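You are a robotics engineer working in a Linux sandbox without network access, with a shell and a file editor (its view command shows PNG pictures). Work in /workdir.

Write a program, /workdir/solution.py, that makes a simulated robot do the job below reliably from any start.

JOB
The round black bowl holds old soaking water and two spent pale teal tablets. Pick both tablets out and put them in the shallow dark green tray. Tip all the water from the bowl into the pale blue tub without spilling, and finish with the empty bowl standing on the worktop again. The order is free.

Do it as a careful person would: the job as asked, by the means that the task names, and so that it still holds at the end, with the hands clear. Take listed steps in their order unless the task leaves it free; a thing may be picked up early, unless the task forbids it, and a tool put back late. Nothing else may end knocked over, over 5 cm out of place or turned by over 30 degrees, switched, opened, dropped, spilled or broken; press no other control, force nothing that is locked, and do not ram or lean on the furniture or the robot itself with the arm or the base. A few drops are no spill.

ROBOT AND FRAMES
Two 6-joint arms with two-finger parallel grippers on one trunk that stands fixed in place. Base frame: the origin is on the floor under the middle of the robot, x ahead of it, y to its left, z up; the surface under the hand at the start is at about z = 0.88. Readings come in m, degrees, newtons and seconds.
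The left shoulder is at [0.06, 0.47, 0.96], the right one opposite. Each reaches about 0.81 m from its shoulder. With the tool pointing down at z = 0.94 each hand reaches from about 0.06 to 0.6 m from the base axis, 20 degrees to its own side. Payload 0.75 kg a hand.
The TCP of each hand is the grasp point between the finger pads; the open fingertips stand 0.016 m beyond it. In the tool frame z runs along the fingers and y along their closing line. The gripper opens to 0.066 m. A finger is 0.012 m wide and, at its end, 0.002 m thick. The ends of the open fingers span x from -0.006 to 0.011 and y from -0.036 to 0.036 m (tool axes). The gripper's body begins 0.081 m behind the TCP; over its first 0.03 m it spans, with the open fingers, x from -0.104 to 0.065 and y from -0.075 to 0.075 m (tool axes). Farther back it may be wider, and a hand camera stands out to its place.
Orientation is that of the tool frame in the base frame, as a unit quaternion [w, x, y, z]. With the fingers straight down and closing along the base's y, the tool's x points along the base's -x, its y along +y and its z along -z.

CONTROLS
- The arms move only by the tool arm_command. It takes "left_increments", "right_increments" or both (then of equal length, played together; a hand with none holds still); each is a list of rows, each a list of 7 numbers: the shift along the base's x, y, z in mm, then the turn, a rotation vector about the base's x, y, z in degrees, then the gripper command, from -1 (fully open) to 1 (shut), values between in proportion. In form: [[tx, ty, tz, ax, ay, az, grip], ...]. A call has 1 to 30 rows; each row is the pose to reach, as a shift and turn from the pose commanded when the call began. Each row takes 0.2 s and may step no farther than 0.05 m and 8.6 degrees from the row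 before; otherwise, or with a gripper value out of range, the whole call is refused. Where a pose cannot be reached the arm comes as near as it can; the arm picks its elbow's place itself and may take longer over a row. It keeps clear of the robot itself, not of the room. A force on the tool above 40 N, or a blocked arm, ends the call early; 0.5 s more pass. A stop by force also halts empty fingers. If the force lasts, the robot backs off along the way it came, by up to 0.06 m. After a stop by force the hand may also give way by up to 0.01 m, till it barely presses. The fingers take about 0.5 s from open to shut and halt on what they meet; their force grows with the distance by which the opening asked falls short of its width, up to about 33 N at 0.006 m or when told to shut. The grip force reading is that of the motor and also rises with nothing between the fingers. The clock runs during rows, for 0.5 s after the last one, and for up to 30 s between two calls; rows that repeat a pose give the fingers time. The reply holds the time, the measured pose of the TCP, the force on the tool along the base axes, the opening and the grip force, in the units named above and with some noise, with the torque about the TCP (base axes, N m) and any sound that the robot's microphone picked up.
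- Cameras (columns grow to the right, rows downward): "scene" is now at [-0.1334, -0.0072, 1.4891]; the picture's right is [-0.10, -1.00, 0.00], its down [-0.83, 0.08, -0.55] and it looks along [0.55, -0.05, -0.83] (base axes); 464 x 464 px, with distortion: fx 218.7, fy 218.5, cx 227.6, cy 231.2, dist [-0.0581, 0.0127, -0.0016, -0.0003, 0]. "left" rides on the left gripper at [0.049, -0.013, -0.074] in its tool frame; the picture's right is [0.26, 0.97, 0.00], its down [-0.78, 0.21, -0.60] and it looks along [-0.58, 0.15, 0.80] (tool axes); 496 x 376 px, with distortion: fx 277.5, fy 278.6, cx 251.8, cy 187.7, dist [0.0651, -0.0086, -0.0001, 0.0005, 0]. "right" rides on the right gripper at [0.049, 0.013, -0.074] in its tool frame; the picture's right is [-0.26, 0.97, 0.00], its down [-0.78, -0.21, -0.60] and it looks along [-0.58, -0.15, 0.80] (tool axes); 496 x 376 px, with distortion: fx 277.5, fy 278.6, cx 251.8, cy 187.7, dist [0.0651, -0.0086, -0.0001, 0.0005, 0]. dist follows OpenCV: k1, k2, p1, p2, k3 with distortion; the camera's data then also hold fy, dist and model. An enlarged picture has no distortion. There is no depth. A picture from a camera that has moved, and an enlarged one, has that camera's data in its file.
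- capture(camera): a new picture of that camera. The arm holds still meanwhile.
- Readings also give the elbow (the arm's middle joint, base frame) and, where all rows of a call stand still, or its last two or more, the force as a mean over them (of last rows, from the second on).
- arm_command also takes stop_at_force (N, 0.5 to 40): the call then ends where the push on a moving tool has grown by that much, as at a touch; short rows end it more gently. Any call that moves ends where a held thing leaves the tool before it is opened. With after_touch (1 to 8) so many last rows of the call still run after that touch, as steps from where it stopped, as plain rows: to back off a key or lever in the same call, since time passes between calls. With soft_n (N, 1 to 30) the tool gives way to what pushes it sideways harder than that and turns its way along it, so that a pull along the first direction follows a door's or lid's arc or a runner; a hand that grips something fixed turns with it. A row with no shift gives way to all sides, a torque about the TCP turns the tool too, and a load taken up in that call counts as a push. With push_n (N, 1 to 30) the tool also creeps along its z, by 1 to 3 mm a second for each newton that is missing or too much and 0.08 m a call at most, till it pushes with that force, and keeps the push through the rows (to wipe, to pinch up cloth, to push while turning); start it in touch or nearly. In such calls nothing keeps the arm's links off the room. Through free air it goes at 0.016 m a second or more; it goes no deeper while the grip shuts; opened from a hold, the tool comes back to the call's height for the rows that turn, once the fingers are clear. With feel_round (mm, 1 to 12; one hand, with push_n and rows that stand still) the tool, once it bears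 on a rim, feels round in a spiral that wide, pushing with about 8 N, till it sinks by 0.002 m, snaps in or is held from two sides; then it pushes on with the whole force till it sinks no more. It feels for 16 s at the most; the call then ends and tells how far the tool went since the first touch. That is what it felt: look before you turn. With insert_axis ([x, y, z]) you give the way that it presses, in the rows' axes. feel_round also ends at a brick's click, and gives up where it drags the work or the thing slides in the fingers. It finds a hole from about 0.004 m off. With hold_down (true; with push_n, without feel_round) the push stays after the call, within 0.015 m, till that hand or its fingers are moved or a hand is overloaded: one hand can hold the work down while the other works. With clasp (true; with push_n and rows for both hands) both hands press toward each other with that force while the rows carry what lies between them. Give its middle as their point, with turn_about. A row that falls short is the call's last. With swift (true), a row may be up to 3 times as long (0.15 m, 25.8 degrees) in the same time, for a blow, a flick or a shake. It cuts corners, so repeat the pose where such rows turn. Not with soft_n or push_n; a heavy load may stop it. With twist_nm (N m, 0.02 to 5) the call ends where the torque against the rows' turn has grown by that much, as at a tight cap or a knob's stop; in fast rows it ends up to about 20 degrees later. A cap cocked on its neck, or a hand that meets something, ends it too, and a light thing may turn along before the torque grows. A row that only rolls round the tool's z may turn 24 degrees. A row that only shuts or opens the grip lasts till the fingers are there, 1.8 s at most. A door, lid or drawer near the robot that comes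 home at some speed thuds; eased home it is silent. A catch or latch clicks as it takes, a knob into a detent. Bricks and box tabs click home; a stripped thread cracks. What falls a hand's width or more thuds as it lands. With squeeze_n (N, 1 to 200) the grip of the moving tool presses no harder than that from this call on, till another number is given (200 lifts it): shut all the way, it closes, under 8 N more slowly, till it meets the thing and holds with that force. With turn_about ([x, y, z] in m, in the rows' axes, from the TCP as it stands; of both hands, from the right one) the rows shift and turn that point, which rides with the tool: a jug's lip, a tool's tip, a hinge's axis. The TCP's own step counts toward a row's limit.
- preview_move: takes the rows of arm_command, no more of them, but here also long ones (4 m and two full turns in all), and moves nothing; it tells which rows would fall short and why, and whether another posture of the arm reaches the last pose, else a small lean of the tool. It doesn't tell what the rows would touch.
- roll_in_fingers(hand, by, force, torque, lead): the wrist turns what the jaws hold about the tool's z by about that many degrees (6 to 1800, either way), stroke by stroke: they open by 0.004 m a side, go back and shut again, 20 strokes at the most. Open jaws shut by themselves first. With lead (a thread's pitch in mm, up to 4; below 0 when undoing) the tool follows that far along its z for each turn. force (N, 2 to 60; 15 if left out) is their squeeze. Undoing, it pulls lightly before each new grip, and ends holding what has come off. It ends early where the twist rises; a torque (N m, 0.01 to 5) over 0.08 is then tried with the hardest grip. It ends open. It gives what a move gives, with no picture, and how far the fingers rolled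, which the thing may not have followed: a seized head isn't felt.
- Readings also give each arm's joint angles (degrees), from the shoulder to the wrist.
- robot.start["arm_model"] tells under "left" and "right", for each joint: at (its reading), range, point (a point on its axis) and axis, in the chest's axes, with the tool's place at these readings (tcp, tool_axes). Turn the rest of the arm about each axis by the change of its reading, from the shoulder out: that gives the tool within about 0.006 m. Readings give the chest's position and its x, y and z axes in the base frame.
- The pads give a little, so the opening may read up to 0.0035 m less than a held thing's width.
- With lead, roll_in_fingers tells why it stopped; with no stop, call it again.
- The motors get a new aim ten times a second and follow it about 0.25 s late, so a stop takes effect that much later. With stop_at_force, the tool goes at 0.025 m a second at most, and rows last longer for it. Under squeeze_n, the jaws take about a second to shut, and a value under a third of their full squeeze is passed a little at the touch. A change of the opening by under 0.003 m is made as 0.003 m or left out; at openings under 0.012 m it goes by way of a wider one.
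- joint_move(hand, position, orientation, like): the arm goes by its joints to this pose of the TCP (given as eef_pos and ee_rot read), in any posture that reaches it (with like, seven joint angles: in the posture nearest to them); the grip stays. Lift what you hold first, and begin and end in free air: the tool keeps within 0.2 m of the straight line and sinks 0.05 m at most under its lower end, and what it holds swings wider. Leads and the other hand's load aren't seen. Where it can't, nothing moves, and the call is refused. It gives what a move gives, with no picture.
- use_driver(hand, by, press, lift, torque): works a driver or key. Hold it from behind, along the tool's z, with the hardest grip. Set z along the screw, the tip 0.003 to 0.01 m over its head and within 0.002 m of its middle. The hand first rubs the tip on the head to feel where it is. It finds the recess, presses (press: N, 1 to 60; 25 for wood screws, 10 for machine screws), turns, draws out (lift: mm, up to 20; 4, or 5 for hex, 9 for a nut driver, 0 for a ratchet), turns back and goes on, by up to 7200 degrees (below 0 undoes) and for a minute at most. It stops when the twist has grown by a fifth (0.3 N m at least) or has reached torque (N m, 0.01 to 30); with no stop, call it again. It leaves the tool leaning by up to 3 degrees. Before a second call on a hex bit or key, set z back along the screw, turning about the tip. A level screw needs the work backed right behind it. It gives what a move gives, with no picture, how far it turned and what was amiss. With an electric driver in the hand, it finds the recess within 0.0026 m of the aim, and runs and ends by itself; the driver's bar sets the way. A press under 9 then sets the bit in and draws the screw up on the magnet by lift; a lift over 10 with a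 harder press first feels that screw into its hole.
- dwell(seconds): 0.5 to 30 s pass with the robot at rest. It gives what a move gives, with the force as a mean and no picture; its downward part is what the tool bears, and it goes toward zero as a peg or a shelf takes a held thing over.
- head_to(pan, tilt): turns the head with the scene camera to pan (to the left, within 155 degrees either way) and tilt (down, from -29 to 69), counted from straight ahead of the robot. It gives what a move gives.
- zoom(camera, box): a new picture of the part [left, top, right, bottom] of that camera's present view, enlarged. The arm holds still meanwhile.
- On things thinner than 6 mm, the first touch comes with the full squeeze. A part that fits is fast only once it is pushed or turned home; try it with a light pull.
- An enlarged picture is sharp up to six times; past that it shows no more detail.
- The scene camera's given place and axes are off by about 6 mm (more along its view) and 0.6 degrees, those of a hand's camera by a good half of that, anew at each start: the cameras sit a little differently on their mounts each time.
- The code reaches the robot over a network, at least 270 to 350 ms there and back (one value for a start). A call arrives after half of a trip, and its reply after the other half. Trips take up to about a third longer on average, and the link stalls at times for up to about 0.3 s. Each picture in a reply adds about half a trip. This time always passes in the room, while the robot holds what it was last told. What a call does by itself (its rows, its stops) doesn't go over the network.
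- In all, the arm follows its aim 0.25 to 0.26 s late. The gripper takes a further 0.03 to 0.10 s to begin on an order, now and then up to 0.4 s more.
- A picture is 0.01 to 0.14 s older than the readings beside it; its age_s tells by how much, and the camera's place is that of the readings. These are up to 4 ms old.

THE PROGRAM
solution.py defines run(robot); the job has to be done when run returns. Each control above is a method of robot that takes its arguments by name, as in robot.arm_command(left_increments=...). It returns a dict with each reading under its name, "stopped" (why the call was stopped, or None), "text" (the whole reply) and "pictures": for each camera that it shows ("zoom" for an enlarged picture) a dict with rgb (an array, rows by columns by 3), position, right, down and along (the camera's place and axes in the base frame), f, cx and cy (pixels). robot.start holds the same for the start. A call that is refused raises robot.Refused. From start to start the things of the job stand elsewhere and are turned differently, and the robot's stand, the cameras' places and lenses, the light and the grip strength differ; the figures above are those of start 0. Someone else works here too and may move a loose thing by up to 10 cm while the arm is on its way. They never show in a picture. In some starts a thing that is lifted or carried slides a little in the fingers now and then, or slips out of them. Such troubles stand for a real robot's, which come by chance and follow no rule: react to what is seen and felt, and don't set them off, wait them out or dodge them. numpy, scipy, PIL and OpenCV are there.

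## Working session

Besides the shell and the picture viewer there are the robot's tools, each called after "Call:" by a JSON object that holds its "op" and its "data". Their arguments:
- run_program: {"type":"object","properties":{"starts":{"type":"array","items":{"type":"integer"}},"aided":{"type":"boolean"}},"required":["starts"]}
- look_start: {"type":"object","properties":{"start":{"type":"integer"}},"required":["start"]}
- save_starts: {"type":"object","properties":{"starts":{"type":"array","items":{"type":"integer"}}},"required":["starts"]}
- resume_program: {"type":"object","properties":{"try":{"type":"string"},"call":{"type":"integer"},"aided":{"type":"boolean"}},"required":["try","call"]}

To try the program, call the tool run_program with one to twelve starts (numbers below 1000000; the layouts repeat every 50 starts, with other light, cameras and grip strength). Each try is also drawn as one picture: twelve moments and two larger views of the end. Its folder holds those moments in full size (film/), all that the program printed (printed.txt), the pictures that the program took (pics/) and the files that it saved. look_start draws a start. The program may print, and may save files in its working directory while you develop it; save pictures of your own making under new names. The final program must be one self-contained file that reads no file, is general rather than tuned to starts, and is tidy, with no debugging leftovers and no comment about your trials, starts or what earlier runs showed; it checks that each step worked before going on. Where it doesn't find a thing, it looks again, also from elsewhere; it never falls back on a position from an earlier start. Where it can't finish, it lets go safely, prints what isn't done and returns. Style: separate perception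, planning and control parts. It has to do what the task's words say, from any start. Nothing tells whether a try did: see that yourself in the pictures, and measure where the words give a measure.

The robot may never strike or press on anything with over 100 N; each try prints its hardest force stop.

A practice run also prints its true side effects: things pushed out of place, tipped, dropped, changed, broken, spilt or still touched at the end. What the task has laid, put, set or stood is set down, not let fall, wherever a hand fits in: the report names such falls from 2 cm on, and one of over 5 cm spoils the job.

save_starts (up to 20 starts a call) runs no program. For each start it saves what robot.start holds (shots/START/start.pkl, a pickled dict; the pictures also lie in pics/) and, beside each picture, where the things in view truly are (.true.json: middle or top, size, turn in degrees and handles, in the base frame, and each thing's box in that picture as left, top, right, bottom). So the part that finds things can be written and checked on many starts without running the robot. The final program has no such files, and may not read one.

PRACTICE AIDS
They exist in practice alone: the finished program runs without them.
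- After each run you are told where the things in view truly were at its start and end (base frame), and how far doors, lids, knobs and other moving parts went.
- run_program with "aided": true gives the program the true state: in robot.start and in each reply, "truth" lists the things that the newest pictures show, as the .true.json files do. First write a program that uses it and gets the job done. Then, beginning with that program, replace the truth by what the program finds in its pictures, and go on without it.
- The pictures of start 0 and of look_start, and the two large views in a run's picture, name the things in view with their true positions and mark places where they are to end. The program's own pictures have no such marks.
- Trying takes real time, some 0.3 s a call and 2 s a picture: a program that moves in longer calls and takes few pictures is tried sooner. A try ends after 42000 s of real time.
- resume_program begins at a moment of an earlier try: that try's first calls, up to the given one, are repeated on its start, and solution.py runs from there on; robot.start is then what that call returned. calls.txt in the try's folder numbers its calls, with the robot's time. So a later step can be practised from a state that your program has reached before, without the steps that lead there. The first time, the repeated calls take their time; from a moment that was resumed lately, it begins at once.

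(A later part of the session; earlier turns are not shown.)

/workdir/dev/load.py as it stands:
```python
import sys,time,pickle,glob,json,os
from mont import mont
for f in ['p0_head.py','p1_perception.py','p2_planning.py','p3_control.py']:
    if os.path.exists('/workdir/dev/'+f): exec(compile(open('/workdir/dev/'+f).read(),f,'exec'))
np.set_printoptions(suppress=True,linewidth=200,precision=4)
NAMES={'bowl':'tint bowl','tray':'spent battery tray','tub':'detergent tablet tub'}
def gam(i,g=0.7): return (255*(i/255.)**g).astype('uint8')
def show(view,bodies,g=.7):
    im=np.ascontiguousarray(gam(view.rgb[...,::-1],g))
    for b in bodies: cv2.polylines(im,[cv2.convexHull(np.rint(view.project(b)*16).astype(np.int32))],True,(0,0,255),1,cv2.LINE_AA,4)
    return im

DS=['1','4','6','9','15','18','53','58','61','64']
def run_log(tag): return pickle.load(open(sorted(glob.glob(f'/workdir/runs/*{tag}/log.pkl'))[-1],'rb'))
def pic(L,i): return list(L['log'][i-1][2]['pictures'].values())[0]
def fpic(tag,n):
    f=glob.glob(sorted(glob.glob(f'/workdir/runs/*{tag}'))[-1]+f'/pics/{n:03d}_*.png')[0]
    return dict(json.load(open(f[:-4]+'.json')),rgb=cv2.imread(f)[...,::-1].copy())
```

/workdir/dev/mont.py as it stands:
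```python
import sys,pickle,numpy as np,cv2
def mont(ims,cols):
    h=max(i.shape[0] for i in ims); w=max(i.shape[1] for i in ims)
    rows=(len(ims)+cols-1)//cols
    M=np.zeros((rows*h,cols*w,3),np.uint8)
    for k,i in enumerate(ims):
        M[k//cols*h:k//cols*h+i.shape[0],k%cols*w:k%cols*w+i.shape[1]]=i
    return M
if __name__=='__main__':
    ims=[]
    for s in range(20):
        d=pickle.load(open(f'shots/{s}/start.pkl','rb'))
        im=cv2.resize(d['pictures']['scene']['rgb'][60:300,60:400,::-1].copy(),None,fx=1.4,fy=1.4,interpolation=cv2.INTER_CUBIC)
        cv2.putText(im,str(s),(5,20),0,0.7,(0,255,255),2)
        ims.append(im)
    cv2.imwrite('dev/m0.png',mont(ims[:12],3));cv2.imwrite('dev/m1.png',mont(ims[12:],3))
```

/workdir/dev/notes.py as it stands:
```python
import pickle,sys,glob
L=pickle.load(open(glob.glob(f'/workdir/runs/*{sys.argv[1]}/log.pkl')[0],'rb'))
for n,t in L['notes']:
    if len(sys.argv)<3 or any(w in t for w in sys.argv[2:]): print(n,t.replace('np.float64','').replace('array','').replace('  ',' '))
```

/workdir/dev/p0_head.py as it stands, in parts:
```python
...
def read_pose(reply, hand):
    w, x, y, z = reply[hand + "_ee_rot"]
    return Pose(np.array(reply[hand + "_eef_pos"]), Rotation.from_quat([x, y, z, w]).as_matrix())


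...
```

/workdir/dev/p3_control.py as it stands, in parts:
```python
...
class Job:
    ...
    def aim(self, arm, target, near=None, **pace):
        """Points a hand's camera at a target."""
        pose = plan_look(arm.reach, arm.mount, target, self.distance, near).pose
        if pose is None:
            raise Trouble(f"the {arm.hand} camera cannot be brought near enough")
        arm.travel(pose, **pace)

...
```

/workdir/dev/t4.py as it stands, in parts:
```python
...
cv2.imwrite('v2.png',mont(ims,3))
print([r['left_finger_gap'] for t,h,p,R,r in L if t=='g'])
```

Call:
{"op": "run_program", "data": {"starts": [3,2,4,1,7,16], "aided": true}}

```text
start 3: the program ran to its end; ended at 316 s after 179 calls; force stops 0; side effects: pod tub was pushed out of place; tint bowl is still touched; picture: runs/014_start3/film.png
truly, at the start (base frame, m): cleaning tablet middle [0.303, 0.084, 0.888], turned 86.0 degrees; spent battery tray middle [0.472, 0.053, 0.895], turned -86.0 degrees; cleaning tablet middle [0.301, 0.052, 0.888], turned 86.0 degrees; tint bowl middle [0.302, 0.068, 0.91], turned 86.0 degrees; detergent tablet tub middle [0.375, -0.116, 0.897], turned -110.0 degrees; nail lamp start button middle [0.543, 0.365, 0.968], slid to -0.0 (shut 0.0, open 0.003); press-on nail holder middle [0.528, 0.23, 0.894], turned -90.0 degrees; press-on nail holder middle [0.583, 0.23, 0.894], turned -90.0 degrees; heated hair brush middle [0.548, -0.23, 0.901], turned -90.0 degrees; heat mat middle [0.548, -0.23, 0.881], turned -90.0 degrees; nail lamp middle [0.573, 0.41, 0.922], turned -90.0 degrees; heated hair brush switch middle [0.548, -0.321, 0.916], slid to -0.0 (shut 0.0, open 0.013)
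truly, at the end (base frame, m): cleaning tablet middle [0.431, 0.065, 0.887], turned -135.0 degrees; spent battery tray middle [0.466, 0.09, 0.895], turned -102.0 degrees; cleaning tablet middle [0.465, 0.09, 0.887], turned 84.0 degrees; tint bowl middle [0.302, 0.076, 0.966], turned 111.0 degrees; detergent tablet tub middle [0.389, -0.037, 0.897], turned -80.0 degrees; nail lamp start button middle [0.543, 0.365, 0.968], slid to -0.0 (shut 0.0, open 0.003); press-on nail holder middle [0.528, 0.23, 0.894], turned -90.0 degrees; nail polish cap middle [0.546, 0.565, 0.936], turned -63.0 degrees; heated hair brush middle [0.548, -0.23, 0.901], turned -90.0 degrees; press-on nail holder middle [0.583, 0.23, 0.894], turned -90.0 degrees; nail lamp middle [0.573, 0.41, 0.922], turned -90.0 degrees; nail polish cap middle [0.558, 0.61, 0.936], turned -72.0 degrees; nail polish bottle middle [0.546, 0.565, 0.905], turned -63.0 degrees; powder compact lid middle [0.653, -0.02, 0.895], turned to -0.0 degrees (shut 0.0, open 125.0); powder compact middle [0.653, -0.02, 0.885], turned -82.0 degrees; heat mat middle [0.548, -0.23, 0.881], turned -90.0 degrees
truly, parts that move: nail lamp start button slides from 0 (shut) to 3 (open) mm: -0 at the start, -0 to -0 on the way, -0 at the end; heated hair brush switch slides from 0 (shut) to 13 (open) mm: -0 at the start, -0 to -0 on the way, -0 at the end; wax warmer dial turns from 0 (shut) to 240 (open) degrees: 0 at the start, 0 to 0 on the way, 0 at the end; powder compact lid turns from 0 (shut) to 125 (open) degrees: -0 at the start, -0 to -0 on the way, -0 at the end; make-up mirror switch slides from 0 (shut) to 13 (open) mm: 0 at the start, 0 to 0 on the way, 0 at the end; make-up mirror head turns from 0 (shut) to 30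 (open) degrees: 0 at the start, 0 to 0 on the way, 0 at the end; brush washer start button slides from 0 (shut) to 3 (open) mm: -0 at the start, -0 to -0 on the way, -0 at the end; felt bit turns from 0 (shut) to 360 (open) degrees: -0 at the start, -0 to -0 on the way, -0 at the end
Setback: the tub is not where it was
Setback: the tub is not where it was
Setback: the tub is not where it was
Could not clear the hands: the tub is not where it was
Not done: putting both tablets in the tray; emptying the bowl into the tub and standing it back

start 2: the program ran to its end; ended at 251 s after 147 calls; force stops 0; side effects: none; picture: runs/014_start2/film.png
truly, at the start (base frame, m): cleaning tablet middle [0.357, 0.131, 0.888], turned -24.0 degrees; spent battery tray middle [0.514, 0.119, 0.895], turned -67.0 degrees; cleaning tablet middle [0.327, 0.145, 0.888], turned -25.0 degrees; tint bowl middle [0.342, 0.138, 0.91], turned -24.0 degrees; detergent tablet tub middle [0.388, -0.134, 0.897], turned 1.0 degrees; brush cup middle [0.448, -0.53, 0.928], turned 0.0 degrees; powder brush middle [0.42, -0.65, 0.888], turned 0.0 degrees; powder brush middle [0.42, -0.685, 0.888], turned 0.0 degrees; comb middle [0.583, -0.45, 0.883], turned -90.0 degrees; press-on nail holder middle [0.578, 0.28, 0.894], turned -90.0 degrees; nail lamp start button middle [0.593, 0.415, 0.968], slid to -0.0 (shut 0.0, open 0.003)
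truly, at the end (base frame, m): cleaning tablet middle [0.546, 0.117, 0.887], turned 4.0 degrees; spent battery tray middle [0.514, 0.119, 0.895], turned -67.0 degrees; cleaning tablet middle [0.513, 0.124, 0.887], turned 113.0 degrees; tint bowl middle [0.336, 0.15, 0.91], turned -25.0 degrees; detergent tablet tub middle [0.388, -0.134, 0.897], turned 1.0 degrees; brush cup middle [0.448, -0.53, 0.928], turned 0.0 degrees; powder brush middle [0.42, -0.65, 0.888], turned 0.0 degrees; powder brush middle [0.42, -0.685, 0.888], turned 0.0 degrees; nail polish cap middle [0.596, 0.615, 0.936], turned -63.0 degrees; nail lamp middle [0.623, 0.46, 0.922], turned -90.0 degrees; comb middle [0.583, -0.45, 0.883], turned -90.0 degrees; nail polish bottle middle [0.596, 0.615, 0.905], turned -63.0 degrees; nail polish cap middle [0.608, 0.66, 0.936], turned -72.0 degrees; press-on nail holder middle [0.578, 0.28, 0.894], turned -90.0 degrees; nail polish bottle middle [0.608, 0.66, 0.905], turned -72.0 degrees
truly, parts that move: nail lamp start button slides from 0 (shut) to 3 (open) mm: -0 at the start, -0 to -0 on the way, -0 at the end; heated hair brush switch slides from 0 (shut) to 13 (open) mm: -0 at the start, -0 to -0 on the way, -0 at the end; powder compact lid turns from 0 (shut) to 125 (open) degrees: -0 at the start, -0 to -0 on the way, -0 at the end; make-up mirror switch slides from 0 (shut) to 13 (open) mm: 0 at the start, 0 to 0 on the way, 0 at the end; make-up mirror head turns from 0 (shut) to 30 (open) degrees: 0 at the start, 0 to 0 on the way, 0 at the end; brush washer start button slides from 0 (shut) to 3 (open) mm: -0 at the start, -0 to -0 on the way, -0 at the end; felt bit turns from 0 (shut) to 360 (open) degrees: -0 at the start, -0 to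 -0 on the way, -0 at the end
Setback: the bowl is not where it was
Setback: the bowl is not where it was
Setback: the bowl is not where it was
Not done: putting both tablets in the tray; emptying the bowl into the tub and standing it back

start 4: the program ran to its end; ended at 409 s after 236 calls; force stops 1, the hardest at 40 N; side effects: none; picture: runs/014_start4/film.png
truly, at the start (base frame, m): cleaning tablet middle [0.382, 0.163, 0.888], turned -155.0 degrees; spent battery tray middle [0.639, 0.063, 0.895], turned 175.0 degrees; cleaning tablet middle [0.41, 0.177, 0.888], turned -155.0 degrees; tint bowl middle [0.396, 0.17, 0.91], turned -155.0 degrees; detergent tablet tub middle [0.489, -0.125, 0.897], turned -136.0 degrees; brush cup middle [0.498, -0.58, 0.928], turned 0.0 degrees; powder brush middle [0.47, -0.7, 0.888], turned 0.0 degrees; powder brush middle [0.47, -0.735, 0.888], turned 0.0 degrees; comb middle [0.633, -0.5, 0.883], turned -90.0 degrees; nail lamp start button middle [0.643, 0.365, 0.968], slid to -0.0 (shut 0.0, open 0.003); press-on nail holder middle [0.628, 0.23, 0.894], turned -90.0 degrees; heated hair brush switch middle [0.648, -0.321, 0.916], slid to -0.0 (shut 0.0, open 0.013)
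truly, at the end (base frame, m): cleaning tablet middle [0.653, 0.055, 0.887], turned 150.0 degrees; spent battery tray middle [0.636, 0.065, 0.895], turned 175.0 degrees; cleaning tablet middle [0.641, 0.077, 0.887], turned 145.0 degrees; tint bowl middle [0.406, 0.013, 0.91], turned -46.0 degrees; detergent tablet tub middle [0.489, -0.125, 0.897], turned -136.0 degrees; brush cup middle [0.498, -0.58, 0.928], turned 0.0 degrees; powder brush middle [0.47, -0.7, 0.888], turned 0.0 degrees; powder brush middle [0.47, -0.735, 0.888], turned 0.0 degrees; nail polish cap middle [0.646, 0.565, 0.936], turned -63.0 degrees; comb middle [0.633, -0.5, 0.883], turned -90.0 degrees
truly, parts that move: nail lamp start button slides from 0 (shut) to 3 (open) mm: -0 at the start, -0 to -0 on the way, -0 at the end; heated hair brush switch slides from 0 (shut) to 13 (open) mm: -0 at the start, -0 to -0 on the way, -0 at the end; powder compact lid turns from 0 (shut) to 125 (open) degrees: -0 at the start, -0 to -0 on the way, -0 at the end; make-up mirror switch slides from 0 (shut) to 13 (open) mm: 0 at the start, 0 to 0 on the way, 0 at the end; left vanity bench cupboard door turns from 0 (shut) to 94 (open) degrees: 0 at the start, 0 to 0 on the way, 0 at the end; make-up mirror head turns from 0 (shut) to 30 (open) degrees: 0 at the start, 0 to 0 on the way, 0 at the end; scrub disc turns from 0 (shut) to 360 (open) degrees: -0 at the start, -0 to -0 on the way, -0 at the end; brush washer start button slides from 0 (shut) to 3 (open) mm: -0 at the start, -0 to -0 on the way, -0 at the end
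Setback: the left arm was stopped: stopped in row 2 (left hand): the held thing left the tool; the commanded pose is now the measured one
Setback: the left arm was stopped: stopped in row 2 (left hand): the force on the tool passed its limit at 40 N (the readings are from after the stop); the commanded pose is now the measured one
Done.

start 1: the program ran to its end; ended at 377 s after 216 calls; force stops 0; side effects: none; picture: runs/014_start1/film.png
truly, at the start (base frame, m): cleaning tablet middle [0.337, 0.067, 0.888], turned -14.0 degrees; spent battery tray middle [0.482, 0.038, 0.895], turned 150.0 degrees; cleaning tablet middle [0.305, 0.075, 0.888], turned -14.0 degrees; tint bowl middle [0.321, 0.071, 0.91], turned -14.0 degrees; detergent tablet tub middle [0.338, -0.185, 0.897], turned -133.0 degrees; brush cup middle [0.398, -0.58, 0.928], turned 0.0 degrees; press-on nail holder middle [0.528, 0.23, 0.894], turned -90.0 degrees; powder brush middle [0.37, -0.7, 0.888], turned 0.0 degrees; nail lamp start button middle [0.543, 0.365, 0.968], slid to -0.0 (shut 0.0, open 0.003); comb middle [0.533, -0.5, 0.883], turned -90.0 degrees; powder brush middle [0.37, -0.735, 0.888], turned 0.0 degrees; press-on nail holder middle [0.583, 0.23, 0.894], turned -90.0 degrees; nail lamp middle [0.573, 0.41, 0.922], turned -90.0 degrees; wig stand middle [0.728, -0.4, 1.048], turned -90.0 degrees; heat mat middle [0.548, -0.23, 0.881], turned -90.0 degrees; heated hair brush middle [0.548, -0.23, 0.901], turned -90.0 degrees
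truly, at the end (base frame, m): cleaning tablet middle [0.475, 0.045, 0.887], turned -36.0 degrees; spent battery tray middle [0.479, 0.041, 0.895], turned 150.0 degrees; cleaning tablet middle [0.494, 0.026, 0.887], turned -41.0 degrees; tint bowl middle [0.314, 0.074, 0.91], turned -15.0 degrees; detergent tablet tub middle [0.338, -0.185, 0.897], turned -133.0 degrees; brush cup middle [0.398, -0.58, 0.928], turned 0.0 degrees; nail lamp start button middle [0.543, 0.365, 0.968], slid to -0.0 (shut 0.0, open 0.003); nail polish cap middle [0.546, 0.565, 0.936], turned -63.0 degrees; powder brush middle [0.37, -0.7, 0.888], turned 0.0 degrees; comb middle [0.533, -0.5, 0.883], turned -90.0 degrees; nail lamp middle [0.573, 0.41, 0.922], turned -90.0 degrees; nail polish cap middle [0.558, 0.61, 0.936], turned -72.0 degrees; nail polish bottle middle [0.546, 0.565, 0.905], turned -63.0 degrees; powder brush middle [0.37, -0.735, 0.888], turned 0.0 degrees; nail polish cap middle [0.546, 0.655, 0.936], turned -81.0 degrees; nail polish bottle middle [0.558, 0.61, 0.905], turned -72.0 degrees
truly, parts that move: nail lamp start button slides from 0 (shut) to 3 (open) mm: -0 at the start, -0 to -0 on the way, -0 at the end; heated hair brush switch slides from 0 (shut) to 13 (open) mm: -0 at the start, -0 to -0 on the way, -0 at the end; wax warmer dial turns from 0 (shut) to 240 (open) degrees: 0 at the start, 0 to 0 on the way, 0 at the end; powder compact lid turns from 0 (shut) to 125 (open) degrees: -0 at the start, -0 to -0 on the way, -0 at the end; make-up mirror switch slides from 0 (shut) to 13 (open) mm: 0 at the start, 0 to 0 on the way, 0 at the end; brush washer start button slides from 0 (shut) to 3 (open) mm: -0 at the start, -0 to -0 on the way, -0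 at the end; make-up mirror head turns from 0 (shut) to 30 (open) degrees: 0 at the start, 0 to 0 on the way, 0 at the end; felt bit turns from 0 (shut) to 360 (open) degrees: -0 at the start, -0 to -0 on the way, -0 at the end
Done.

start 7: the program ran to its end; ended at 339 s after 191 calls; force stops 0; side effects: none; picture: runs/014_start7/film.png
truly, at the start (base frame, m): cleaning tablet middle [0.313, 0.123, 0.888], turned 52.0 degrees; spent battery tray middle [0.493, 0.079, 0.895], turned 14.0 degrees; cleaning tablet middle [0.293, 0.097, 0.888], turned 52.0 degrees; tint bowl middle [0.303, 0.11, 0.91], turned 52.0 degrees; detergent tablet tub middle [0.384, -0.156, 0.897], turned -103.0 degrees; brush cup middle [0.398, -0.58, 0.928], turned 0.0 degrees; powder brush middle [0.37, -0.7, 0.888], turned 0.0 degrees; comb middle [0.533, -0.5, 0.883], turned -90.0 degrees; powder brush middle [0.37, -0.735, 0.888], turned 0.0 degrees; press-on nail holder middle [0.528, 0.23, 0.894], turned -90.0 degrees; nail lamp start button middle [0.543, 0.365, 0.968], slid to -0.0 (shut 0.0, open 0.003); press-on nail holder middle [0.583, 0.23, 0.894], turned -90.0 degrees; wig stand middle [0.728, -0.4, 1.048], turned -90.0 degrees; heat mat middle [0.548, -0.23, 0.881], turned -90.0 degrees; heated hair brush middle [0.548, -0.23, 0.901], turned -90.0 degrees
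truly, at the end (base frame, m): cleaning tablet middle [0.5, 0.072, 0.887], turned -25.0 degrees; spent battery tray middle [0.493, 0.079, 0.895], turned 14.0 degrees; cleaning tablet middle [0.485, 0.107, 0.887], turned -72.0 degrees; tint bowl middle [0.305, 0.116, 0.91], turned 53.0 degrees; detergent tablet tub middle [0.364, -0.152, 0.897], turned -101.0 degrees; brush cup middle [0.398, -0.58, 0.928], turned 0.0 degrees; nail lamp start button middle [0.543, 0.365, 0.968], slid to -0.0 (shut 0.0, open 0.003); nail polish cap middle [0.546, 0.565, 0.936], turned -63.0 degrees; powder brush middle [0.37, -0.7, 0.888], turned 0.0 degrees; nail polish cap middle [0.558, 0.61, 0.936], turned -72.0 degrees; nail polish bottle middle [0.546, 0.565, 0.905], turned -63.0 degrees; comb middle [0.533, -0.5, 0.883], turned -90.0 degrees; nail lamp middle [0.573, 0.41, 0.922], turned -90.0 degrees; nail polish cap middle [0.546, 0.655, 0.936], turned -81.0 degrees; powder brush middle [0.37, -0.735, 0.888], turned 0.0 degrees; nail polish bottle middle [0.558, 0.61, 0.905], turned -72.0 degrees
truly, parts that move: nail lamp start button slides from 0 (shut) to 3 (open) mm: -0 at the start, -0 to -0 on the way, -0 at the end; heated hair brush switch slides from 0 (shut) to 13 (open) mm: -0 at the start, -0 to -0 on the way, -0 at the end; wax warmer dial turns from 0 (shut) to 240 (open) degrees: 0 at the start, 0 to 0 on the way, 0 at the end; powder compact lid turns from 0 (shut) to 125 (open) degrees: -0 at the start, -0 to -0 on the way, -0 at the end; make-up mirror head turns from 0 (shut) to 30 (open) degrees: 0 at the start, 0 to 0 on the way, 0 at the end; make-up mirror switch slides from 0 (shut) to 13 (open) mm: 0 at the start, 0 to 0 on the way, 0 at the end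; scrub disc turns from 0 (shut) to 360 (open) degrees: -0 at the start, -0 to -0 on the way, -0 at the end; brush washer start button slides from 0 (shut) to 3 (open) mm: -0 at the start, -0 to -0 on the way, -0 at the end
Setback: the bowl is not where it was
Done.

start 16: the program ran to its end; ended at 355 s after 216 calls; force stops 0; side effects: fizz tablet was dropped, not set down; cleaning tablet was let fall 6 cm into its place; picture: runs/014_start16/film.png
truly, at the start (base frame, m): cleaning tablet middle [0.313, 0.141, 0.888], turned 131.0 degrees; spent battery tray middle [0.494, 0.064, 0.895], turned -76.0 degrees; cleaning tablet middle [0.333, 0.117, 0.888], turned 131.0 degrees; tint bowl middle [0.323, 0.129, 0.91], turned 130.0 degrees; detergent tablet tub middle [0.335, -0.198, 0.897], turned 72.0 degrees; brush cup middle [0.398, -0.58, 0.928], turned 0.0 degrees; nail lamp start button middle [0.543, 0.365, 0.968], slid to -0.0 (shut 0.0, open 0.003); powder brush middle [0.37, -0.7, 0.888], turned 0.0 degrees; press-on nail holder middle [0.528, 0.23, 0.894], turned -90.0 degrees; comb middle [0.533, -0.5, 0.883], turned -90.0 degrees; powder brush middle [0.37, -0.735, 0.888], turned 0.0 degrees; press-on nail holder middle [0.583, 0.23, 0.894], turned -90.0 degrees; nail lamp middle [0.573, 0.41, 0.922], turned -90.0 degrees; heat mat middle [0.548, -0.23, 0.881], turned -90.0 degrees; wig stand middle [0.728, -0.4, 1.048], turned -90.0 degrees; heated hair brush middle [0.548, -0.23, 0.901], turned -90.0 degrees
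truly, at the end (base frame, m): cleaning tablet middle [0.49, 0.085, 0.887], turned 111.0 degrees; spent battery tray middle [0.494, 0.064, 0.895], turned -76.0 degrees; cleaning tablet middle [0.481, 0.049, 0.887], turned 110.0 degrees; tint bowl middle [0.321, 0.128, 0.91], turned 123.0 degrees; detergent tablet tub middle [0.335, -0.198, 0.897], turned 72.0 degrees; brush cup middle [0.398, -0.58, 0.928], turned 0.0 degrees; nail lamp start button middle [0.543, 0.365, 0.968], slid to -0.0 (shut 0.0, open 0.003); nail polish cap middle [0.546, 0.565, 0.936], turned -63.0 degrees; powder brush middle [0.37, -0.7, 0.888], turned 0.0 degrees; comb middle [0.533, -0.5, 0.883], turned -90.0 degrees; nail polish cap middle [0.558, 0.61, 0.936], turned -72.0 degrees; nail polish bottle middle [0.546, 0.565, 0.905], turned -63.0 degrees; nail lamp middle [0.573, 0.41, 0.922], turned -90.0 degrees; powder brush middle [0.37, -0.735, 0.888], turned 0.0 degrees; nail polish cap middle [0.546, 0.655, 0.936], turned -81.0 degrees; nail polish bottle middle [0.558, 0.61, 0.905], turned -72.0 degrees
truly, parts that move: nail lamp start button slides from 0 (shut) to 3 (open) mm: -0 at the start, -0 to -0 on the way, -0 at the end; heated hair brush switch slides from 0 (shut) to 13 (open) mm: -0 at the start, -0 to -0 on the way, -0 at the end; wax warmer dial turns from 0 (shut) to 240 (open) degrees: 0 at the start, 0 to 0 on the way, 0 at the end; powder compact lid turns from 0 (shut) to 125 (open) degrees: -0 at the start, -0 to -0 on the way, -0 at the end; make-up mirror switch slides from 0 (shut) to 13 (open) mm: 0 at the start, 0 to 0 on the way, 0 at the end; make-up mirror head turns from 0 (shut) to 30 (open) degrees: 0 at the start, 0 to 0 on the way, 0 at the end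; brush washer start button slides from 0 (shut) to 3 (open) mm: -0 at the start, -0 to -0 on the way, -0 at the end; scrub disc turns from 0 (shut) to 360 (open) degrees: -0 at the start, -0 to -0 on the way, -0 at the end
Setback: the left arm was stopped: stopped in row 5 (left hand): the held thing left the tool; the commanded pose is now the measured one
Done.
```

```bash
cd /workdir/dev
for s in 3 7; do echo == $s; python3 tr.py 014_start$s | cut -c1-2600; done
```

```text
== 3
1 arm_ tab(303 84 888) tab(301 52 888) tray(472 53 895) bowl(302 68 910) tub(375 -116 897) | 35 arm_ tab(306 83 888) bowl(306 66 910) | 36 arm_ tab(303 89 888) tab(298 67 930 t2) bowl(304 73 910) | 37 arm_ tab(303 63 954 t1) | 38 arm_ tab(305 61 980 t1) | 39 arm_ tab(472 61 1000 t7) | 41 arm_ tab(476 55 986 t4) | 43 arm_ tab(472 56 917 t2) | 45 arm_ tab(473 53 908 t2) | 46 arm_ tab(471 52 898 t3) | 47 arm_ tab(472 52 893 t3) | 48 arm_ tab(472 52 890 t3) | 49 arm_ tab(472 52 887) | 81 arm_ bowl(306 72 910) | 82 arm_ tab(304 73 948) | 83 arm_ tab(303 70 955) | 84 arm_ tab(302 68 978) | 85 arm_ tab(416 82 972 t7) | 86 arm_ tab(469 87 972 t6) | 88 arm_ tab(470 87 979 t6) | 89 arm_ tab(449 21 952 t29) | 91 arm_ tab(446 23 923 t30) | 94 arm_ tab(447 21 924 t30) | 95 arm_ tab(448 23 921 t30) | 96 arm_ tab(447 23 913 t29) | 97 arm_ tab(447 21 909 t30) | 98 arm_ tab(447 22 901 t30) | 99 arm_ tab(447 22 896 t30) | 100 arm_ tab(445 21 891 t18) | 101 arm_ tab(446 20 890 t12) | 105 arm_ tab(445 19 887) | 106 arm_ tab(444 22 887) tab(471 55 887) tray(472 55 895) | 131 arm_ bowl(301 76 910) | 132 arm_ bowl(300 75 965 t1) | 133 arm_ bowl(301 79 972 t1) | 134 arm_ bowl(337 -114 963 t3) | 135 arm_ bowl(313 -177 975 t2) | 136 arm_ bowl(313 -176 971 t1) | 137 arm_ bowl(398 -79 984 t31) | 139 arm_ bowl(394 -83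 984 t31) | 141 arm_ bowl(392 -84 954 t33) | 142 arm_ bowl(396 -84 954 t36) | 144 arm_ bowl(398 -85 953 t42) | 145 arm_ bowl(397 -87 954 t45) | 146 arm_ bowl(401 -89 952 t48) | 147 arm_ bowl(400 -91 953 t51) | 148 arm_ bowl(402 -94 950 t54) tub(378 -116 897) | 150 arm_ bowl(403 -99 948 t59) tub(381 -117 897) | 152 arm_ bowl(407 -106 948 t65) tub(385 -118 897) | 153 arm_ bowl(406 -109 945 t67) tub(387 -119 897) | 155 arm_ bowl(406 -115 944 t73) | 156 arm_ bowl(405 -117 944 t75) | 157 arm_ bowl(407 -120 950 t79) | 158 arm_ bowl(407 -122 951 t82) | 159 arm_ bowl(407 -126 948 t84) tub(389 -120 897) | 160 arm_ bowl(405 -128 948 t87) | 161 arm_ bowl(407 -133 949 t90) tub(392 -123 897) | 163 arm_ bowl(407 -137 952 t95) | 164 arm_ bowl(406 -141 958 t98) | 166 arm_ bowl(377 -109 964 t3) | 167 arm_ bowl(368 -113 963 t1) | 168 arm_ tab(431 64 887) tab(465 88 887) tray(466 89 895) bowl(361 -23 945 t4) tub(394 -41 897) | 169 arm_ tab(465 90 887) bowl(291 75 965 t4) tub(389 -37 897) | 170 zoom bowl(291 75 967 t4) | 171 arm_ bowl(291 77 956 t2) | 172 arm_ bowl(300 78 958 t3) | 174 arm_ bowl(303 79 967 t2) | 175 arm_ bowl(301 78 964 t2) | 178 arm_ bowl(302 76 966 t1) | 
== 7
1 arm_ tab(313 123 888) tab(293 97 888) tray(493 79 895) bowl(303 110 910) tub(384 -156 897) | 33 arm_ tab(295 96 888) bowl(305 108 910) | 34 arm_ tab(304 114 933 t2) tab(294 98 888) bowl(305 110 910) | 35 arm_ tab(304 108 953) | 36 arm_ tab(305 107 978) | 37 arm_ tab(457 79 987 t13) | 39 arm_ tab(502 70 959 t2) | 41 arm_ tab(502 73 929 t2) | 43 arm_ tab(500 74 920 t1) | 45 arm_ tab(500 73 914 t1) | 47 arm_ tab(500 73 909 t1) | 48 arm_ tab(500 72 903 t1) | 49 arm_ tab(501 71 901 t1) | 50 arm_ tab(500 73 894 t1) | 52 arm_ tab(500 72 887) | 76 arm_ bowl(308 105 910) | 77 arm_ tab(300 109 931 t3) bowl(306 110 910) | 78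 arm_ tab(305 106 953 t1) | 79 arm_ tab(306 105 979 t1) | 80 arm_ tab(476 101 992 t14) | 81 capt tab(476 100 990 t14) | 82 arm_ tab(487 104 968 t15) | 84 arm_ tab(486 109 930 t15) | 86 arm_ tab(486 108 923 t16) | 87 arm_ tab(485 107 920 t16) | 88 arm_ tab(485 106 917 t16) | 89 arm_ tab(485 106 915 t16) | 90 arm_ tab(484 106 912 t16) | 91 arm_ tab(485 105 906 t16) | 92 arm_ tab(484 106 898 t16) | 93 arm_ tab(485 107 895 t16) | 94 arm_ tab(485 107 893 t16) | 95 arm_ tab(485 107 887) | 130 arm_ bowl(303 109 911) | 131 arm_ bowl(306 107 978 t4) | 132 arm_ bowl(305 108 970 t4) | 133 arm_ bowl(306 109 967 t4) | 134 arm_ bowl(351 -183 962 t10) | 135 arm_ bowl(347 -196 970 t8) | 136 arm_ bowl(348 -196 968 t7) | 137 arm_ bowl(398 -119 973 t21) | 139 arm_ bowl(392 -113 982 t25) | 141 arm_ bowl(391 -115 950 t28) | 143 arm_ bowl(390 -114 948 t34) | 144 arm_ bowl(388 -114 947 t37) | 146 arm_ bowl(385 -115 945 t43) | 148 arm_ bowl(384 -117 942 t48) | 149 arm_ bowl(382 -118 941 t52) tub(382 -155 897) | 151 arm_ bowl(379 -120 939 t57) tub(380 -154 897) | 152 arm_ bowl(377 -121 938 t60) | 153 arm_ bowl(375 -122 938 t63) tub(378 -154 897) | 154 arm_ bowl(373 -124 936 t66) | 155 arm_ tub(376 -153 897) | 156 arm_ bowl(369 -126 936 t72) tub(374 -153 897) | 157 arm_ bowl(367 -128 938 t74) | 158 arm_ bowl(366 -129 945 t78) | 159 arm_ bowl(363 -131 944 t80) | 160 arm_ bowl(361 -133 950 t84) | 161 arm_ bowl(359 -135 945 t87) tub(372 -153 897) | 162 arm_ bowl(356 -135 946 t89) tub(370 -152 897) | 163 arm_ bowl(354 -138 948 t93) tub(368 -152 897) | 165 dwel bowl(353 -140 948 t96) | 166 arm_ bowl(388 -125 963 t7) tub(364 -152 897) | 167 arm_ bowl(307 107 942 t9) | 168 arm_ bowl(301 115 970 t10) | 170 arm_ bowl(298 114 939 t10) | 171 arm_ bowl(299 115 934 t11) | 172 arm_ bowl(299 114 930 t11) | 173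 arm_ bowl(298 117 929 t11) | 174 arm_ bowl(298 115 928 t11) | 175 arm_ bowl(299 115 925 t11) | 176 arm_ bowl(300 115 920 t10) | 177 arm_ bowl(300 116 918 t11) | 179 arm_ bowl(3
```

```bash
cd /workdir/dev; python3 notes.py 014_start3 | awk '$1>118' | grep -v "survey\|range_err\|locate True" | cut -c1-130 | head -50
```

```text
119 has_left bowl False
119 has_left tray False
119 has_left tub False
119 anything_moved False
130 lower right miss [-0.6 0.7 0.1] F 5.5 P[0.2664 0.0538 0.9328] yaw135 lean-0 margin 0.0379
131 set_gap right 0.0 -> 0.0032
132 take_bowl P[0.3024 0.0847 0.88 ] yaw45 lean-0
138 look right [-4.4 15.7 6.2] [4. 1.9 1. ] mount [-2.9 1.7 3.2] 0.64
140 has_left tray False
140 has_left tub False
140 anything_moved False
165 pour None
170 has_left tray False
170 has_left tub True
170 find_vessel tub None
170 anything_moved TROUBLE the tub is not where it was
170 stand_bowl TROUBLE the tub is not where it was
173 has_left tray False
173 has_left tub True
173 find_vessel tub None
173 anything_moved TROUBLE the tub is not where it was
173 stand_bowl TROUBLE the tub is not where it was
176 has_left tray False
176 has_left tub True
176 find_vessel tub None
176 anything_moved TROUBLE the tub is not where it was
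176 stand_bowl TROUBLE the tub is not where it was
179 has_left tray False
179 has_left tub True
179 find_vessel tub None
179 anything_moved TROUBLE the tub is not where it was
179 stand_bowl TROUBLE the tub is not where it was
```

```bash
cd /workdir/dev; cat > calls.py <<'E'
# calls.py RUN lo hi hand : per-call rows, readings, truth of held things
from load import *
L=run_log(sys.argv[1]); h=sys.argv[4]; last=None
for i,(n,k,o) in enumerate(L['log']):
    if h+'_eef_pos' not in o: 
        if int(sys.argv[2])<=i+1<=int(sys.argv[3]): print(i+1,n)
        continue
    p=read_pose(o,h)
    if int(sys.argv[2])<=i+1<=int(sys.argv[3]):
        rows=np.array(k.get(h+'_increments',np.zeros((1,7))))
        near=[t for t in o['truth'] if t['name'] in('cleaning tablet','tint bowl') and np.linalg.norm(np.array(t['centre'])-p.position)<.085]
        T=' '.join('%s%s t%.0f'%(t['name'][-4:],(np.array(t['centre'])*1000).round().astype(int),t['tilt']) for t in near)
        print(i+1,'t%.1f'%o['clock'],len(rows),'cmd',rows[-1,:6].round().astype(int),'miss',((p.position-last.position)*1000-rows[-1,:3]).round().astype(int),'at',(p.position*1000).round().astype(int),'gap %.1f'%(o[h+'_finger_gap']*1000),'F',np.round(o[h+'_force']).astype(int),T,(o['stopped'] or '')[:50],o.get('sound',''))
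    last=p
E
python3 calls.py 014_start3 131 137 right;python3 calls.py 014_start3 164 172 right; python3 notes.py 014_start16 TROUBLE; python3 notes.py 014_start4 TROUBLE
```

```text
131 t210.2 4 cmd [0 0 0 0 0 0] miss [ 0 -1 -1] at [276  40 933] gap 3.2 F [3 6 6] bowl[301  76 910] t0  
132 t212.2 6 cmd [ 0  0 60  0  0  0] miss [ 0 -2 -5] at [276  38 988] gap 3.2 F [ -8 -24 -10] bowl[300  75 965] t1  
133 t214.9 9 cmd [0 0 6 1 0 0] miss [1 3 0] at [277  41 995] gap 3.2 F [ 5 16  7] bowl[301  79 972] t1  
134 t221.7 30 cmd [  47 -116    0    7   -6 -113] miss [ -1   3 -10] at [324 -72 985] gap 3.2 F [13 24  1] bowl[ 337 -114  963] t3  
135 t226.5 20 cmd [ 30 -75   9   7  -6 -71] miss [1 0 3] at [ 354 -147  998] gap 3.2 F [15 18  2] bowl[ 313 -177  975] t2  
136 t227.7 2 cmd [-1  0 -4  3  1  0] miss [ 1 -1  1] at [ 354 -148  995] gap 3.2 F [16 18  2] bowl[ 313 -176  971] t1  
137 t232.9 22 cmd [ 75  83  33  28 -11   3] miss [ 0  1 -8] at [ 429  -64 1019] gap 3.2 F [19 20  5] bowl[398 -79 984] t31  
164 t278.5 5 cmd [-2 -4  5  3 -1  0] miss [ 0 -1 -1] at [ 393 -155  996] gap 2.9 F [3 2 5] bowl[ 406 -141  958] t98  
165 t282.4 1 cmd [0 0 0 0 0 0] miss [ 0 -1 -1] at [ 393 -155  995] gap 2.9 F [2 0 4] bowl[ 406 -141  957] t98  
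166 t289.2 30 cmd [ 21  81  -4 -92  34  -5] miss [ 1 -3 -3] at [415 -77 988] gap 2.9 F [-17 -19  -9] bowl[ 377 -109  964] t3  
167 t290.4 2 cmd [-7 -4 -1 -4  1  0] miss [-1  1 -1] at [407 -80 986] gap 2.9 F [-15 -18  -6] bowl[ 368 -113  963] t1  
168 t297.2 30 cmd [-84  73   1  -4   8 113] miss [  2   1 -15] at [325  -6 971] gap 2.9 F [ 7 10  0] bowl[361 -23 945] t4  
169 t302.1 20 cmd [-54  44  16   1   5  71] miss [-1 -1  3] at [270  37 989] gap 2.7 F [ -7 -16 -10] bowl[291  75 965] t4  
170 zoom
171 t305.2 9 cmd [ 0  0 -3  0 -3  0] miss [ 0  2 -6] at [269  39 981] gap 2.7 F [11 29  5] bowl[291  77 956] t2  
172 t307.0 5 cmd [20 -6  6  0  1 15] miss [-1  0 -6] at [288  33 980] gap 2.7 F [ 3  9 -4] bowl[300  78 958] t3  
50 place_tablet TROUBLE the left arm was stopped: stopped in row 5 (left hand): the held thing left the tool; the commanded pose is now the measured one
50 move_tablets TROUBLE the left arm was stopped: stopped in row 5 (left hand): the held thing left the tool; the commanded pose is now the measured one
91 lower TROUBLE the left arm was stopped: stopped in row 2 (left hand): the held thing left the tool; the commanded pose is now the measured one
91 place_tablet TROUBLE the left arm was stopped: stopped in row 2 (left hand): the held thing left the tool; the commanded pose is now the measured one
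91 move_tablets TROUBLE the left arm was stopped: stopped in row 2 (left hand): the held thing left the tool; the commanded pose is now the measured one
```

```bash
cd /workdir/dev; python3 calls.py 014_start16 40 51 left; python3 tr.py 014_start16 49 60; echo; python3 calls.py 014_start4 77 94 left;  python3 tr.py 014_start4 90 100; grep -n -i "fall\|drop\|slip" ../runs/014_start4/*.txt | head -5
```

```text
40 t55.6 4 cmd [ 17 -35 -17  -6  -2   1] miss [ 2  2 -2] at [495  70 993] gap 22.2 F [-22  20  -8] blet[496  66 976] t4  
41 zoom
42 t57.8 3 cmd [-17  30   6   7   2  -2] miss [  3  -5 -19] at [481  96 979] gap 22.2 F [ 26 -20   5] blet[482  94 963] t5  
43 capture
44 t60.4 3 cmd [ 0  0 15  0  0  0] miss [-2  2  6] at [ 479   97 1000] gap 22.2 F [-10   9 -10] blet[480  95 983] t5  
45 t61.7 2 cmd [ 2 -2 -6  0  0  0] miss [-1  1 11] at [ 480   97 1005] gap 22.2 F [-21  18 -11] blet[481  94 988] t5  
46 t62.9 2 cmd [  1  -1 -11   0   1   0] miss [ 0 -1  8] at [ 481   95 1003] gap 22.2 F [ 6 -4  9] blet[482  92 986] t5  
47 t64.1 2 cmd [ 0  1 -8  1  1  0] miss [-1  0 -4] at [480  95 990] gap 22.2 F [-26  20  -9] blet[481  93 973] t6  
48 t65.7 4 cmd [ 13 -27   4  -9  -3  -3] miss [-1  1  0] at [493  69 995] gap 22.2 F [-11   8  -1] blet[494  65 977] t4  
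49 zoom
50 t68.7 6 cmd [  1  -1 -51   0   0   0] miss [ 2  0 -4] at [495  68 939] gap 0.0 F [ 8 -6  4] blet[481  49 888] t180 stopped in row 5 (left hand): the held thing left  
51 t70.6 4 cmd [0 0 0 0 0 0] miss [0 0 0] at [495  68 938] gap 26.0 F [ 7 -4  3] blet[481  49 888] t180  
50 arm_ tab(481 49 888 t180) | 

77 t119.0 7 cmd [-15  -8  65   0   0   0] miss [ -4   5 -23] at [390 174 944] gap 21.8 F [ -1   2 -10] blet[393 172 928] t4 bowl[393 173 910] t0  
78 t120.4 3 cmd [ 4 -5 23 -3 -2  0] miss [ 1 -2  0] at [394 166 967] gap 21.8 F [ -2   2 -10] blet[398 164 950] t0 bowl[393 173 910] t0  
79 t122.0 4 cmd [ 0  0 25  0  0  0] miss [ 1 -1  0] at [395 166 992] gap 21.8 F [ -3   1 -10] blet[399 163 975] t0 bowl[393 173 910] t0  
80 t125.5 13 cmd [164 -82   2   0 -17 -39] miss [-2  1 11] at [ 558   84 1005] gap 21.8 F [-23  18  -8] blet[564  77 990] t15  
81 capture
82 t128.4 5 cmd [ 63   3 -16  -1 -12   5] miss [-1 -2 -3] at [620  85 987] gap 21.8 F [-26  20  -5] blet[628  77 975] t27  
83 zoom
84 t131.2 6 cmd [  1   2 -48   0   0   0] miss [ 2 -1  1] at [623  86 939] gap 21.8 F [ 10 -10   6] blet[653  55 887] t0 blet[631  76 927] t28  
85 capture
86 t133.4 2 cmd [-1  3 -8  0  0  1] miss [ 0  2 -5] at [622  91 926] gap 21.8 F [11 -9  3] blet[653  55 887] t0 blet[630  81 915] t28  
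87 t134.7 2 cmd [ 0 -2 -8  0  0  0] miss [0 0 4] at [623  89 923] gap 21.8 F [ 8 -6  4] blet[653  55 887] t0 blet[630  80 911] t28  
88 t135.9 2 cmd [ 0  0 -8  0  0  0] miss [1 0 6] at [623  89 920] gap 21.8 F [ 7 -6  5] blet[653  55 887] t0 blet[631  78 909] t28  
89 t137.2 2 cmd [-1  0 -8  0  0  0] miss [0 0 3] at [622  89 915] gap 21.8 F [ 6 -5  6] blet[653  55 887] t0 blet[630  79 903] t28  
90 t138.4 2 cmd [ 0  0 -6  0  0  0] miss [ 0  1 -1] at [622  90 908] gap 21.8 F [0 0 4] blet[653  55 887] t0 blet[630  80 896] t28  
91 t140.2 2 cmd [ 0 -1 -3  0  0  0] miss [ 0  1 -4] at [622  90 900] gap 0.0 F [-10   9  -2] blet[653  55 887] t0 blet[641  77 887] t0 stopped in row 2 (left hand): the held thing left  
92 t142.0 4 cmd [0 0 0 0 0 0] miss [0 0 0] at [622  90 900] gap 26.0 F [ 4 -3  0] blet[653  55 887] t0 blet[641  77 887] t0  
93 t144.7 9 cmd [ 0  0 87  0  0  0] miss [ 2 -1 -6] at [624  90 981] gap 26.0 F [-16  14  -9]   
94 t146.0 2 cmd [-2  1  6  0  0  0] miss [ 1 -1 -7] at [623  89 981] gap 26.0 F [ 0  0 -5]   
90 arm_ tab(630 80 896 t28) | 91 arm_ tab(641 77 887) | 
```

```bash
cd /workdir/dev; python3 calls.py 014_start16 28 39 left | cut -c1-170; python3 - <<'E'
from load import *
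ims=[]
for tag in ['014_start16','014_start4','014_start3','014_start7']:
    L=run_log(tag); gap=1; k=0
    for i,(n,a,o) in enumerate(L['log']):
        gap=o.get('left_finger_gap',gap)
        if n=='capture' and a['camera']=='left' and .01<gap<.024 and k<(3 if tag.endswith('16') else 2):
            im=cv2.resize(gam(o['pictures']['left']['rgb'][40:240,170:370,::-1],.6),None,fx=1.5,fy=1.5); cv2.putText(im,'%s %d'%(tag[4:],i+1),(2,14),0,.5,(0,255,255),1); ims.append(im); k+=1
cv2.imwrite('v.png',mont(ims,5))
E
```

```text
28 t36.3 2 cmd [ 2 -2 -8  0  0  0] miss [0 0 0] at [328 124 920] gap 32.0 F [ 1 -1  7] blet[313 141 888] t0 blet[333 117 888] t0 bowl[323 129 910] t0  
29 t37.5 2 cmd [ 2 -1 -7  0  0  0] miss [ 0 -1  0] at [329 122 913] gap 32.0 F [ 0 -2  6] blet[313 141 888] t0 blet[333 117 888] t0 bowl[323 129 910] t0  
30 t38.7 2 cmd [ 1  0 -4  0  0  0] miss [0 0 1] at [331 122 910] gap 32.0 F [ 0 -3  7] blet[313 141 888] t0 blet[333 117 888] t0 bowl[323 129 910] t0  
31 t40.0 2 cmd [ 0 -1 -3  0  0  0] miss [0 0 0] at [331 121 907] gap 32.0 F [ 0 -1  8] blet[313 141 888] t0 blet[333 117 888] t0 bowl[323 129 910] t0  
32 t41.2 2 cmd [ 0 -1 -3  0  0  0] miss [ 1 -1  2] at [332 120 906] gap 31.5 F [ 1  0 10] blet[313 141 888] t0 blet[333 117 888] t0 bowl[323 129 910] t0  
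33 t42.4 2 cmd [ 0  0 -3  0  0  0] miss [ 1 -1  3] at [333 119 906] gap 31.2 F [ 5 -6 14] blet[313 141 888] t0 blet[333 117 888] t0 bowl[323 129 910] t0  
34 t44.6 4 cmd [0 0 0 0 0 0] miss [ 0  1 -2] at [333 120 903] gap 22.5 F [ 0 -2 10] blet[312 141 888] t0 blet[333 117 888] t0 bowl[322 128 910] t0  
35 t46.9 7 cmd [-12  14  65   0   0   0] miss [ -3   4 -23] at [317 138 946] gap 22.5 F [  1   0 -10] blet[307 146 888] t0 blet[318 137 930] t2 bowl[317 134 910] t0  
36 t48.3 3 cmd [ 3 -4 23 -2 -2  0] miss [ 0 -1  0] at [320 133 969] gap 22.5 F [ 3 -3 -6] blet[307 146 888] t0 blet[322 131 954] t1 bowl[317 134 910] t0  
37 t50.1 4 cmd [ 0  0 25  0  0  0] miss [ 1 -2  0] at [322 132 993] gap 22.5 F [  1   0 -10] blet[324 129 978] t2 bowl[317 134 910] t0  
38 t52.8 9 cmd [155 -30   5   6   3 -22] miss [-1  1 14] at [ 476  103 1012] gap 22.2 F [-24  18 -11] blet[477 100 995] t4  
39 capture
```

View /workdir/dev/v.png

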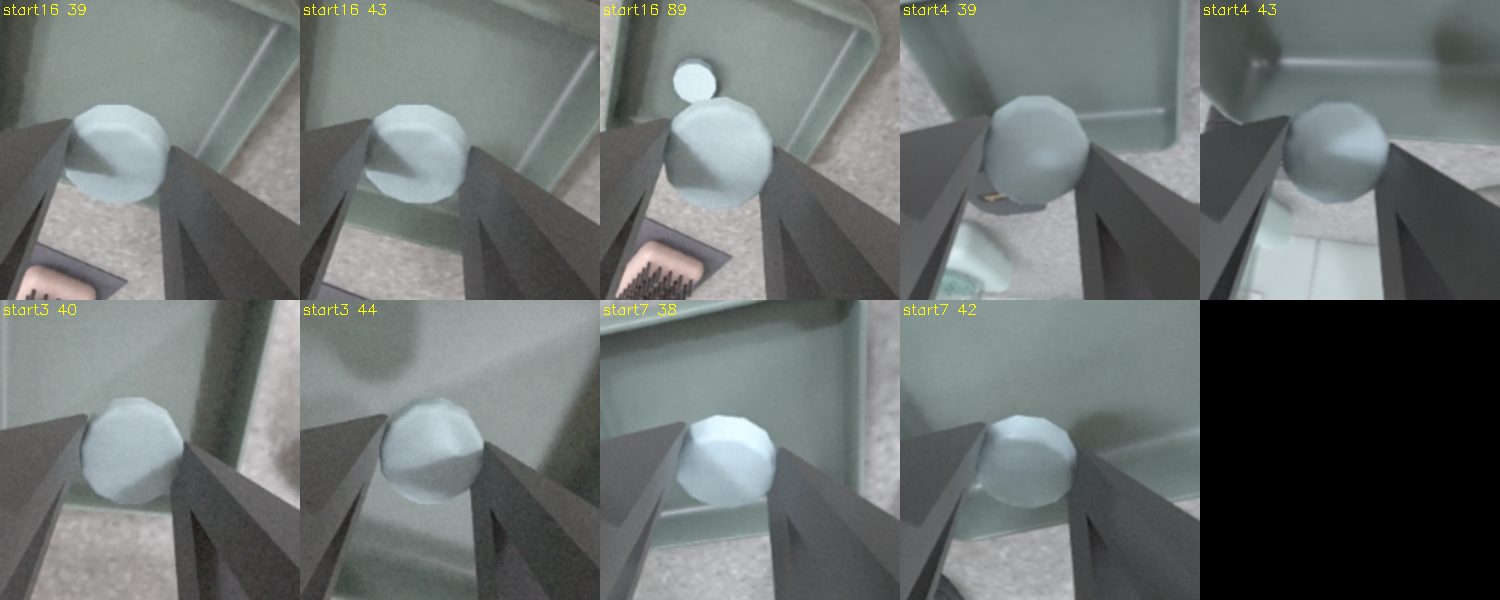

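```bash
cd /workdir/dev; python3 - <<'E'
from load import *
L=run_log('014_start16')
C=[(n,{a:(np.array(b).tolist() if a.endswith('increments') else b) for a,b in k.items()}) for n,k,o in L['log'][33:50]]
C[0][1]['squeeze_n']=200
open('../solution.py','w').write('C=%r\n'%C+'''
def run(robot):
    out=[]
    for n,k in C+[('dwell',dict(seconds=10))]:
        o=getattr(robot,n)(**k)
        if 'left_finger_gap' in o: out.append('%.0fs %.1f%s'%(o['clock'],o['left_finger_gap']*1000,' STOP' if o['stopped'] else ''))
    print(*out,sep=' | ')
''')
E
```

```text
(no output)
```

Call:
{"op": "resume_program", "data": {"try": "014_start16", "call": 33}}

```text
start 16: the program ran to its end; ended at 77 s after 18 calls; force stops 0; side effects: fizz tablet was dropped, not set down; cleaning tablet was let fall 5 cm into its place; picture: runs/015_start16/film.png
truly, at the start (base frame, m): cleaning tablet middle [0.313, 0.141, 0.888], turned 131.0 degrees; spent battery tray middle [0.494, 0.064, 0.895], turned -76.0 degrees; cleaning tablet middle [0.333, 0.117, 0.888], turned 131.0 degrees; tint bowl middle [0.323, 0.129, 0.91], turned 130.0 degrees; detergent tablet tub middle [0.335, -0.198, 0.897], turned 72.0 degrees; brush cup middle [0.398, -0.58, 0.928], turned 0.0 degrees; nail lamp start button middle [0.543, 0.365, 0.968], slid to -0.0 (shut 0.0, open 0.003); powder brush middle [0.37, -0.7, 0.888], turned 0.0 degrees; press-on nail holder middle [0.528, 0.23, 0.894], turned -90.0 degrees; comb middle [0.533, -0.5, 0.883], turned -90.0 degrees; powder brush middle [0.37, -0.735, 0.888], turned 0.0 degrees; press-on nail holder middle [0.583, 0.23, 0.894], turned -90.0 degrees; nail lamp middle [0.573, 0.41, 0.922], turned -90.0 degrees; heat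 mat middle [0.548, -0.23, 0.881], turned -90.0 degrees; wig stand middle [0.728, -0.4, 1.048], turned -90.0 degrees; heated hair brush middle [0.548, -0.23, 0.901], turned -90.0 degrees
truly, at the end (base frame, m): cleaning tablet middle [0.307, 0.149, 0.888], turned 131.0 degrees; spent battery tray middle [0.494, 0.064, 0.895], turned -76.0 degrees; cleaning tablet middle [0.484, 0.029, 0.888], turned -168.0 degrees; tint bowl middle [0.318, 0.137, 0.91], turned 131.0 degrees; detergent tablet tub middle [0.335, -0.198, 0.897], turned 72.0 degrees; press-on nail holder middle [0.528, 0.23, 0.894], turned -90.0 degrees; powder compact lid middle [0.653, -0.02, 0.895], turned to -0.0 degrees (shut 0.0, open 125.0); powder compact middle [0.653, -0.02, 0.885], turned -82.0 degrees; press-on nail holder middle [0.583, 0.23, 0.894], turned -90.0 degrees; brush cup middle [0.398, -0.58, 0.928], turned 0.0 degrees; heated hair brush middle [0.548, -0.23, 0.901], turned -90.0 degrees; brush washer start button middle [0.713, -0.125, 0.903], slid to -0.0 (shut 0.0, open 0.003); make-up mirror middle [0.778, 0.13, 0.988], turned -90.0 degrees; heat mat middle [0.548, -0.23, 0.881], turned -90.0 degrees; make-up mirror head middle [0.778, 0.13, 1.09], turned to 0.0 degrees (shut 0.0, open 30.0); brush washer middle [0.775, -0.14, 0.945], turned -90.0 degrees
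truly, parts that move: nail lamp start button slides from 0 (shut) to 3 (open) mm: -0 at the start, -0 to -0 on the way, -0 at the end; wax warmer dial turns from 0 (shut) to 240 (open) degrees: 0 at the start, 0 to 0 on the way, 0 at the end; powder compact lid turns from 0 (shut) to 125 (open) degrees: -0 at the start, -0 to -0 on the way, -0 at the end; make-up mirror switch slides from 0 (shut) to 13 (open) mm: 0 at the start, 0 to 0 on the way, 0 at the end; make-up mirror head turns from 0 (shut) to 30 (open) degrees: 0 at the start, 0 to 0 on the way, 0 at the end; brush washer start button slides from 0 (shut) to 3 (open) mm: -0 at the start, -0 to -0 on the way, -0 at the end; scrub disc turns from 0 (shut) to 360 (open) degrees: -0 at the start, -0 to -0 on the way, -0 at the end
44s 21.7 | 46s 21.7 | 48s 21.7 | 50s 21.7 | 52s 21.7 | 54s 21.7 | 56s 21.7 | 58s 21.7 | 59s 21.7 | 60s 21.7 | 62s 21.7 | 63s 21.7 | 66s 0.0 STOP | 77s 0.0
```

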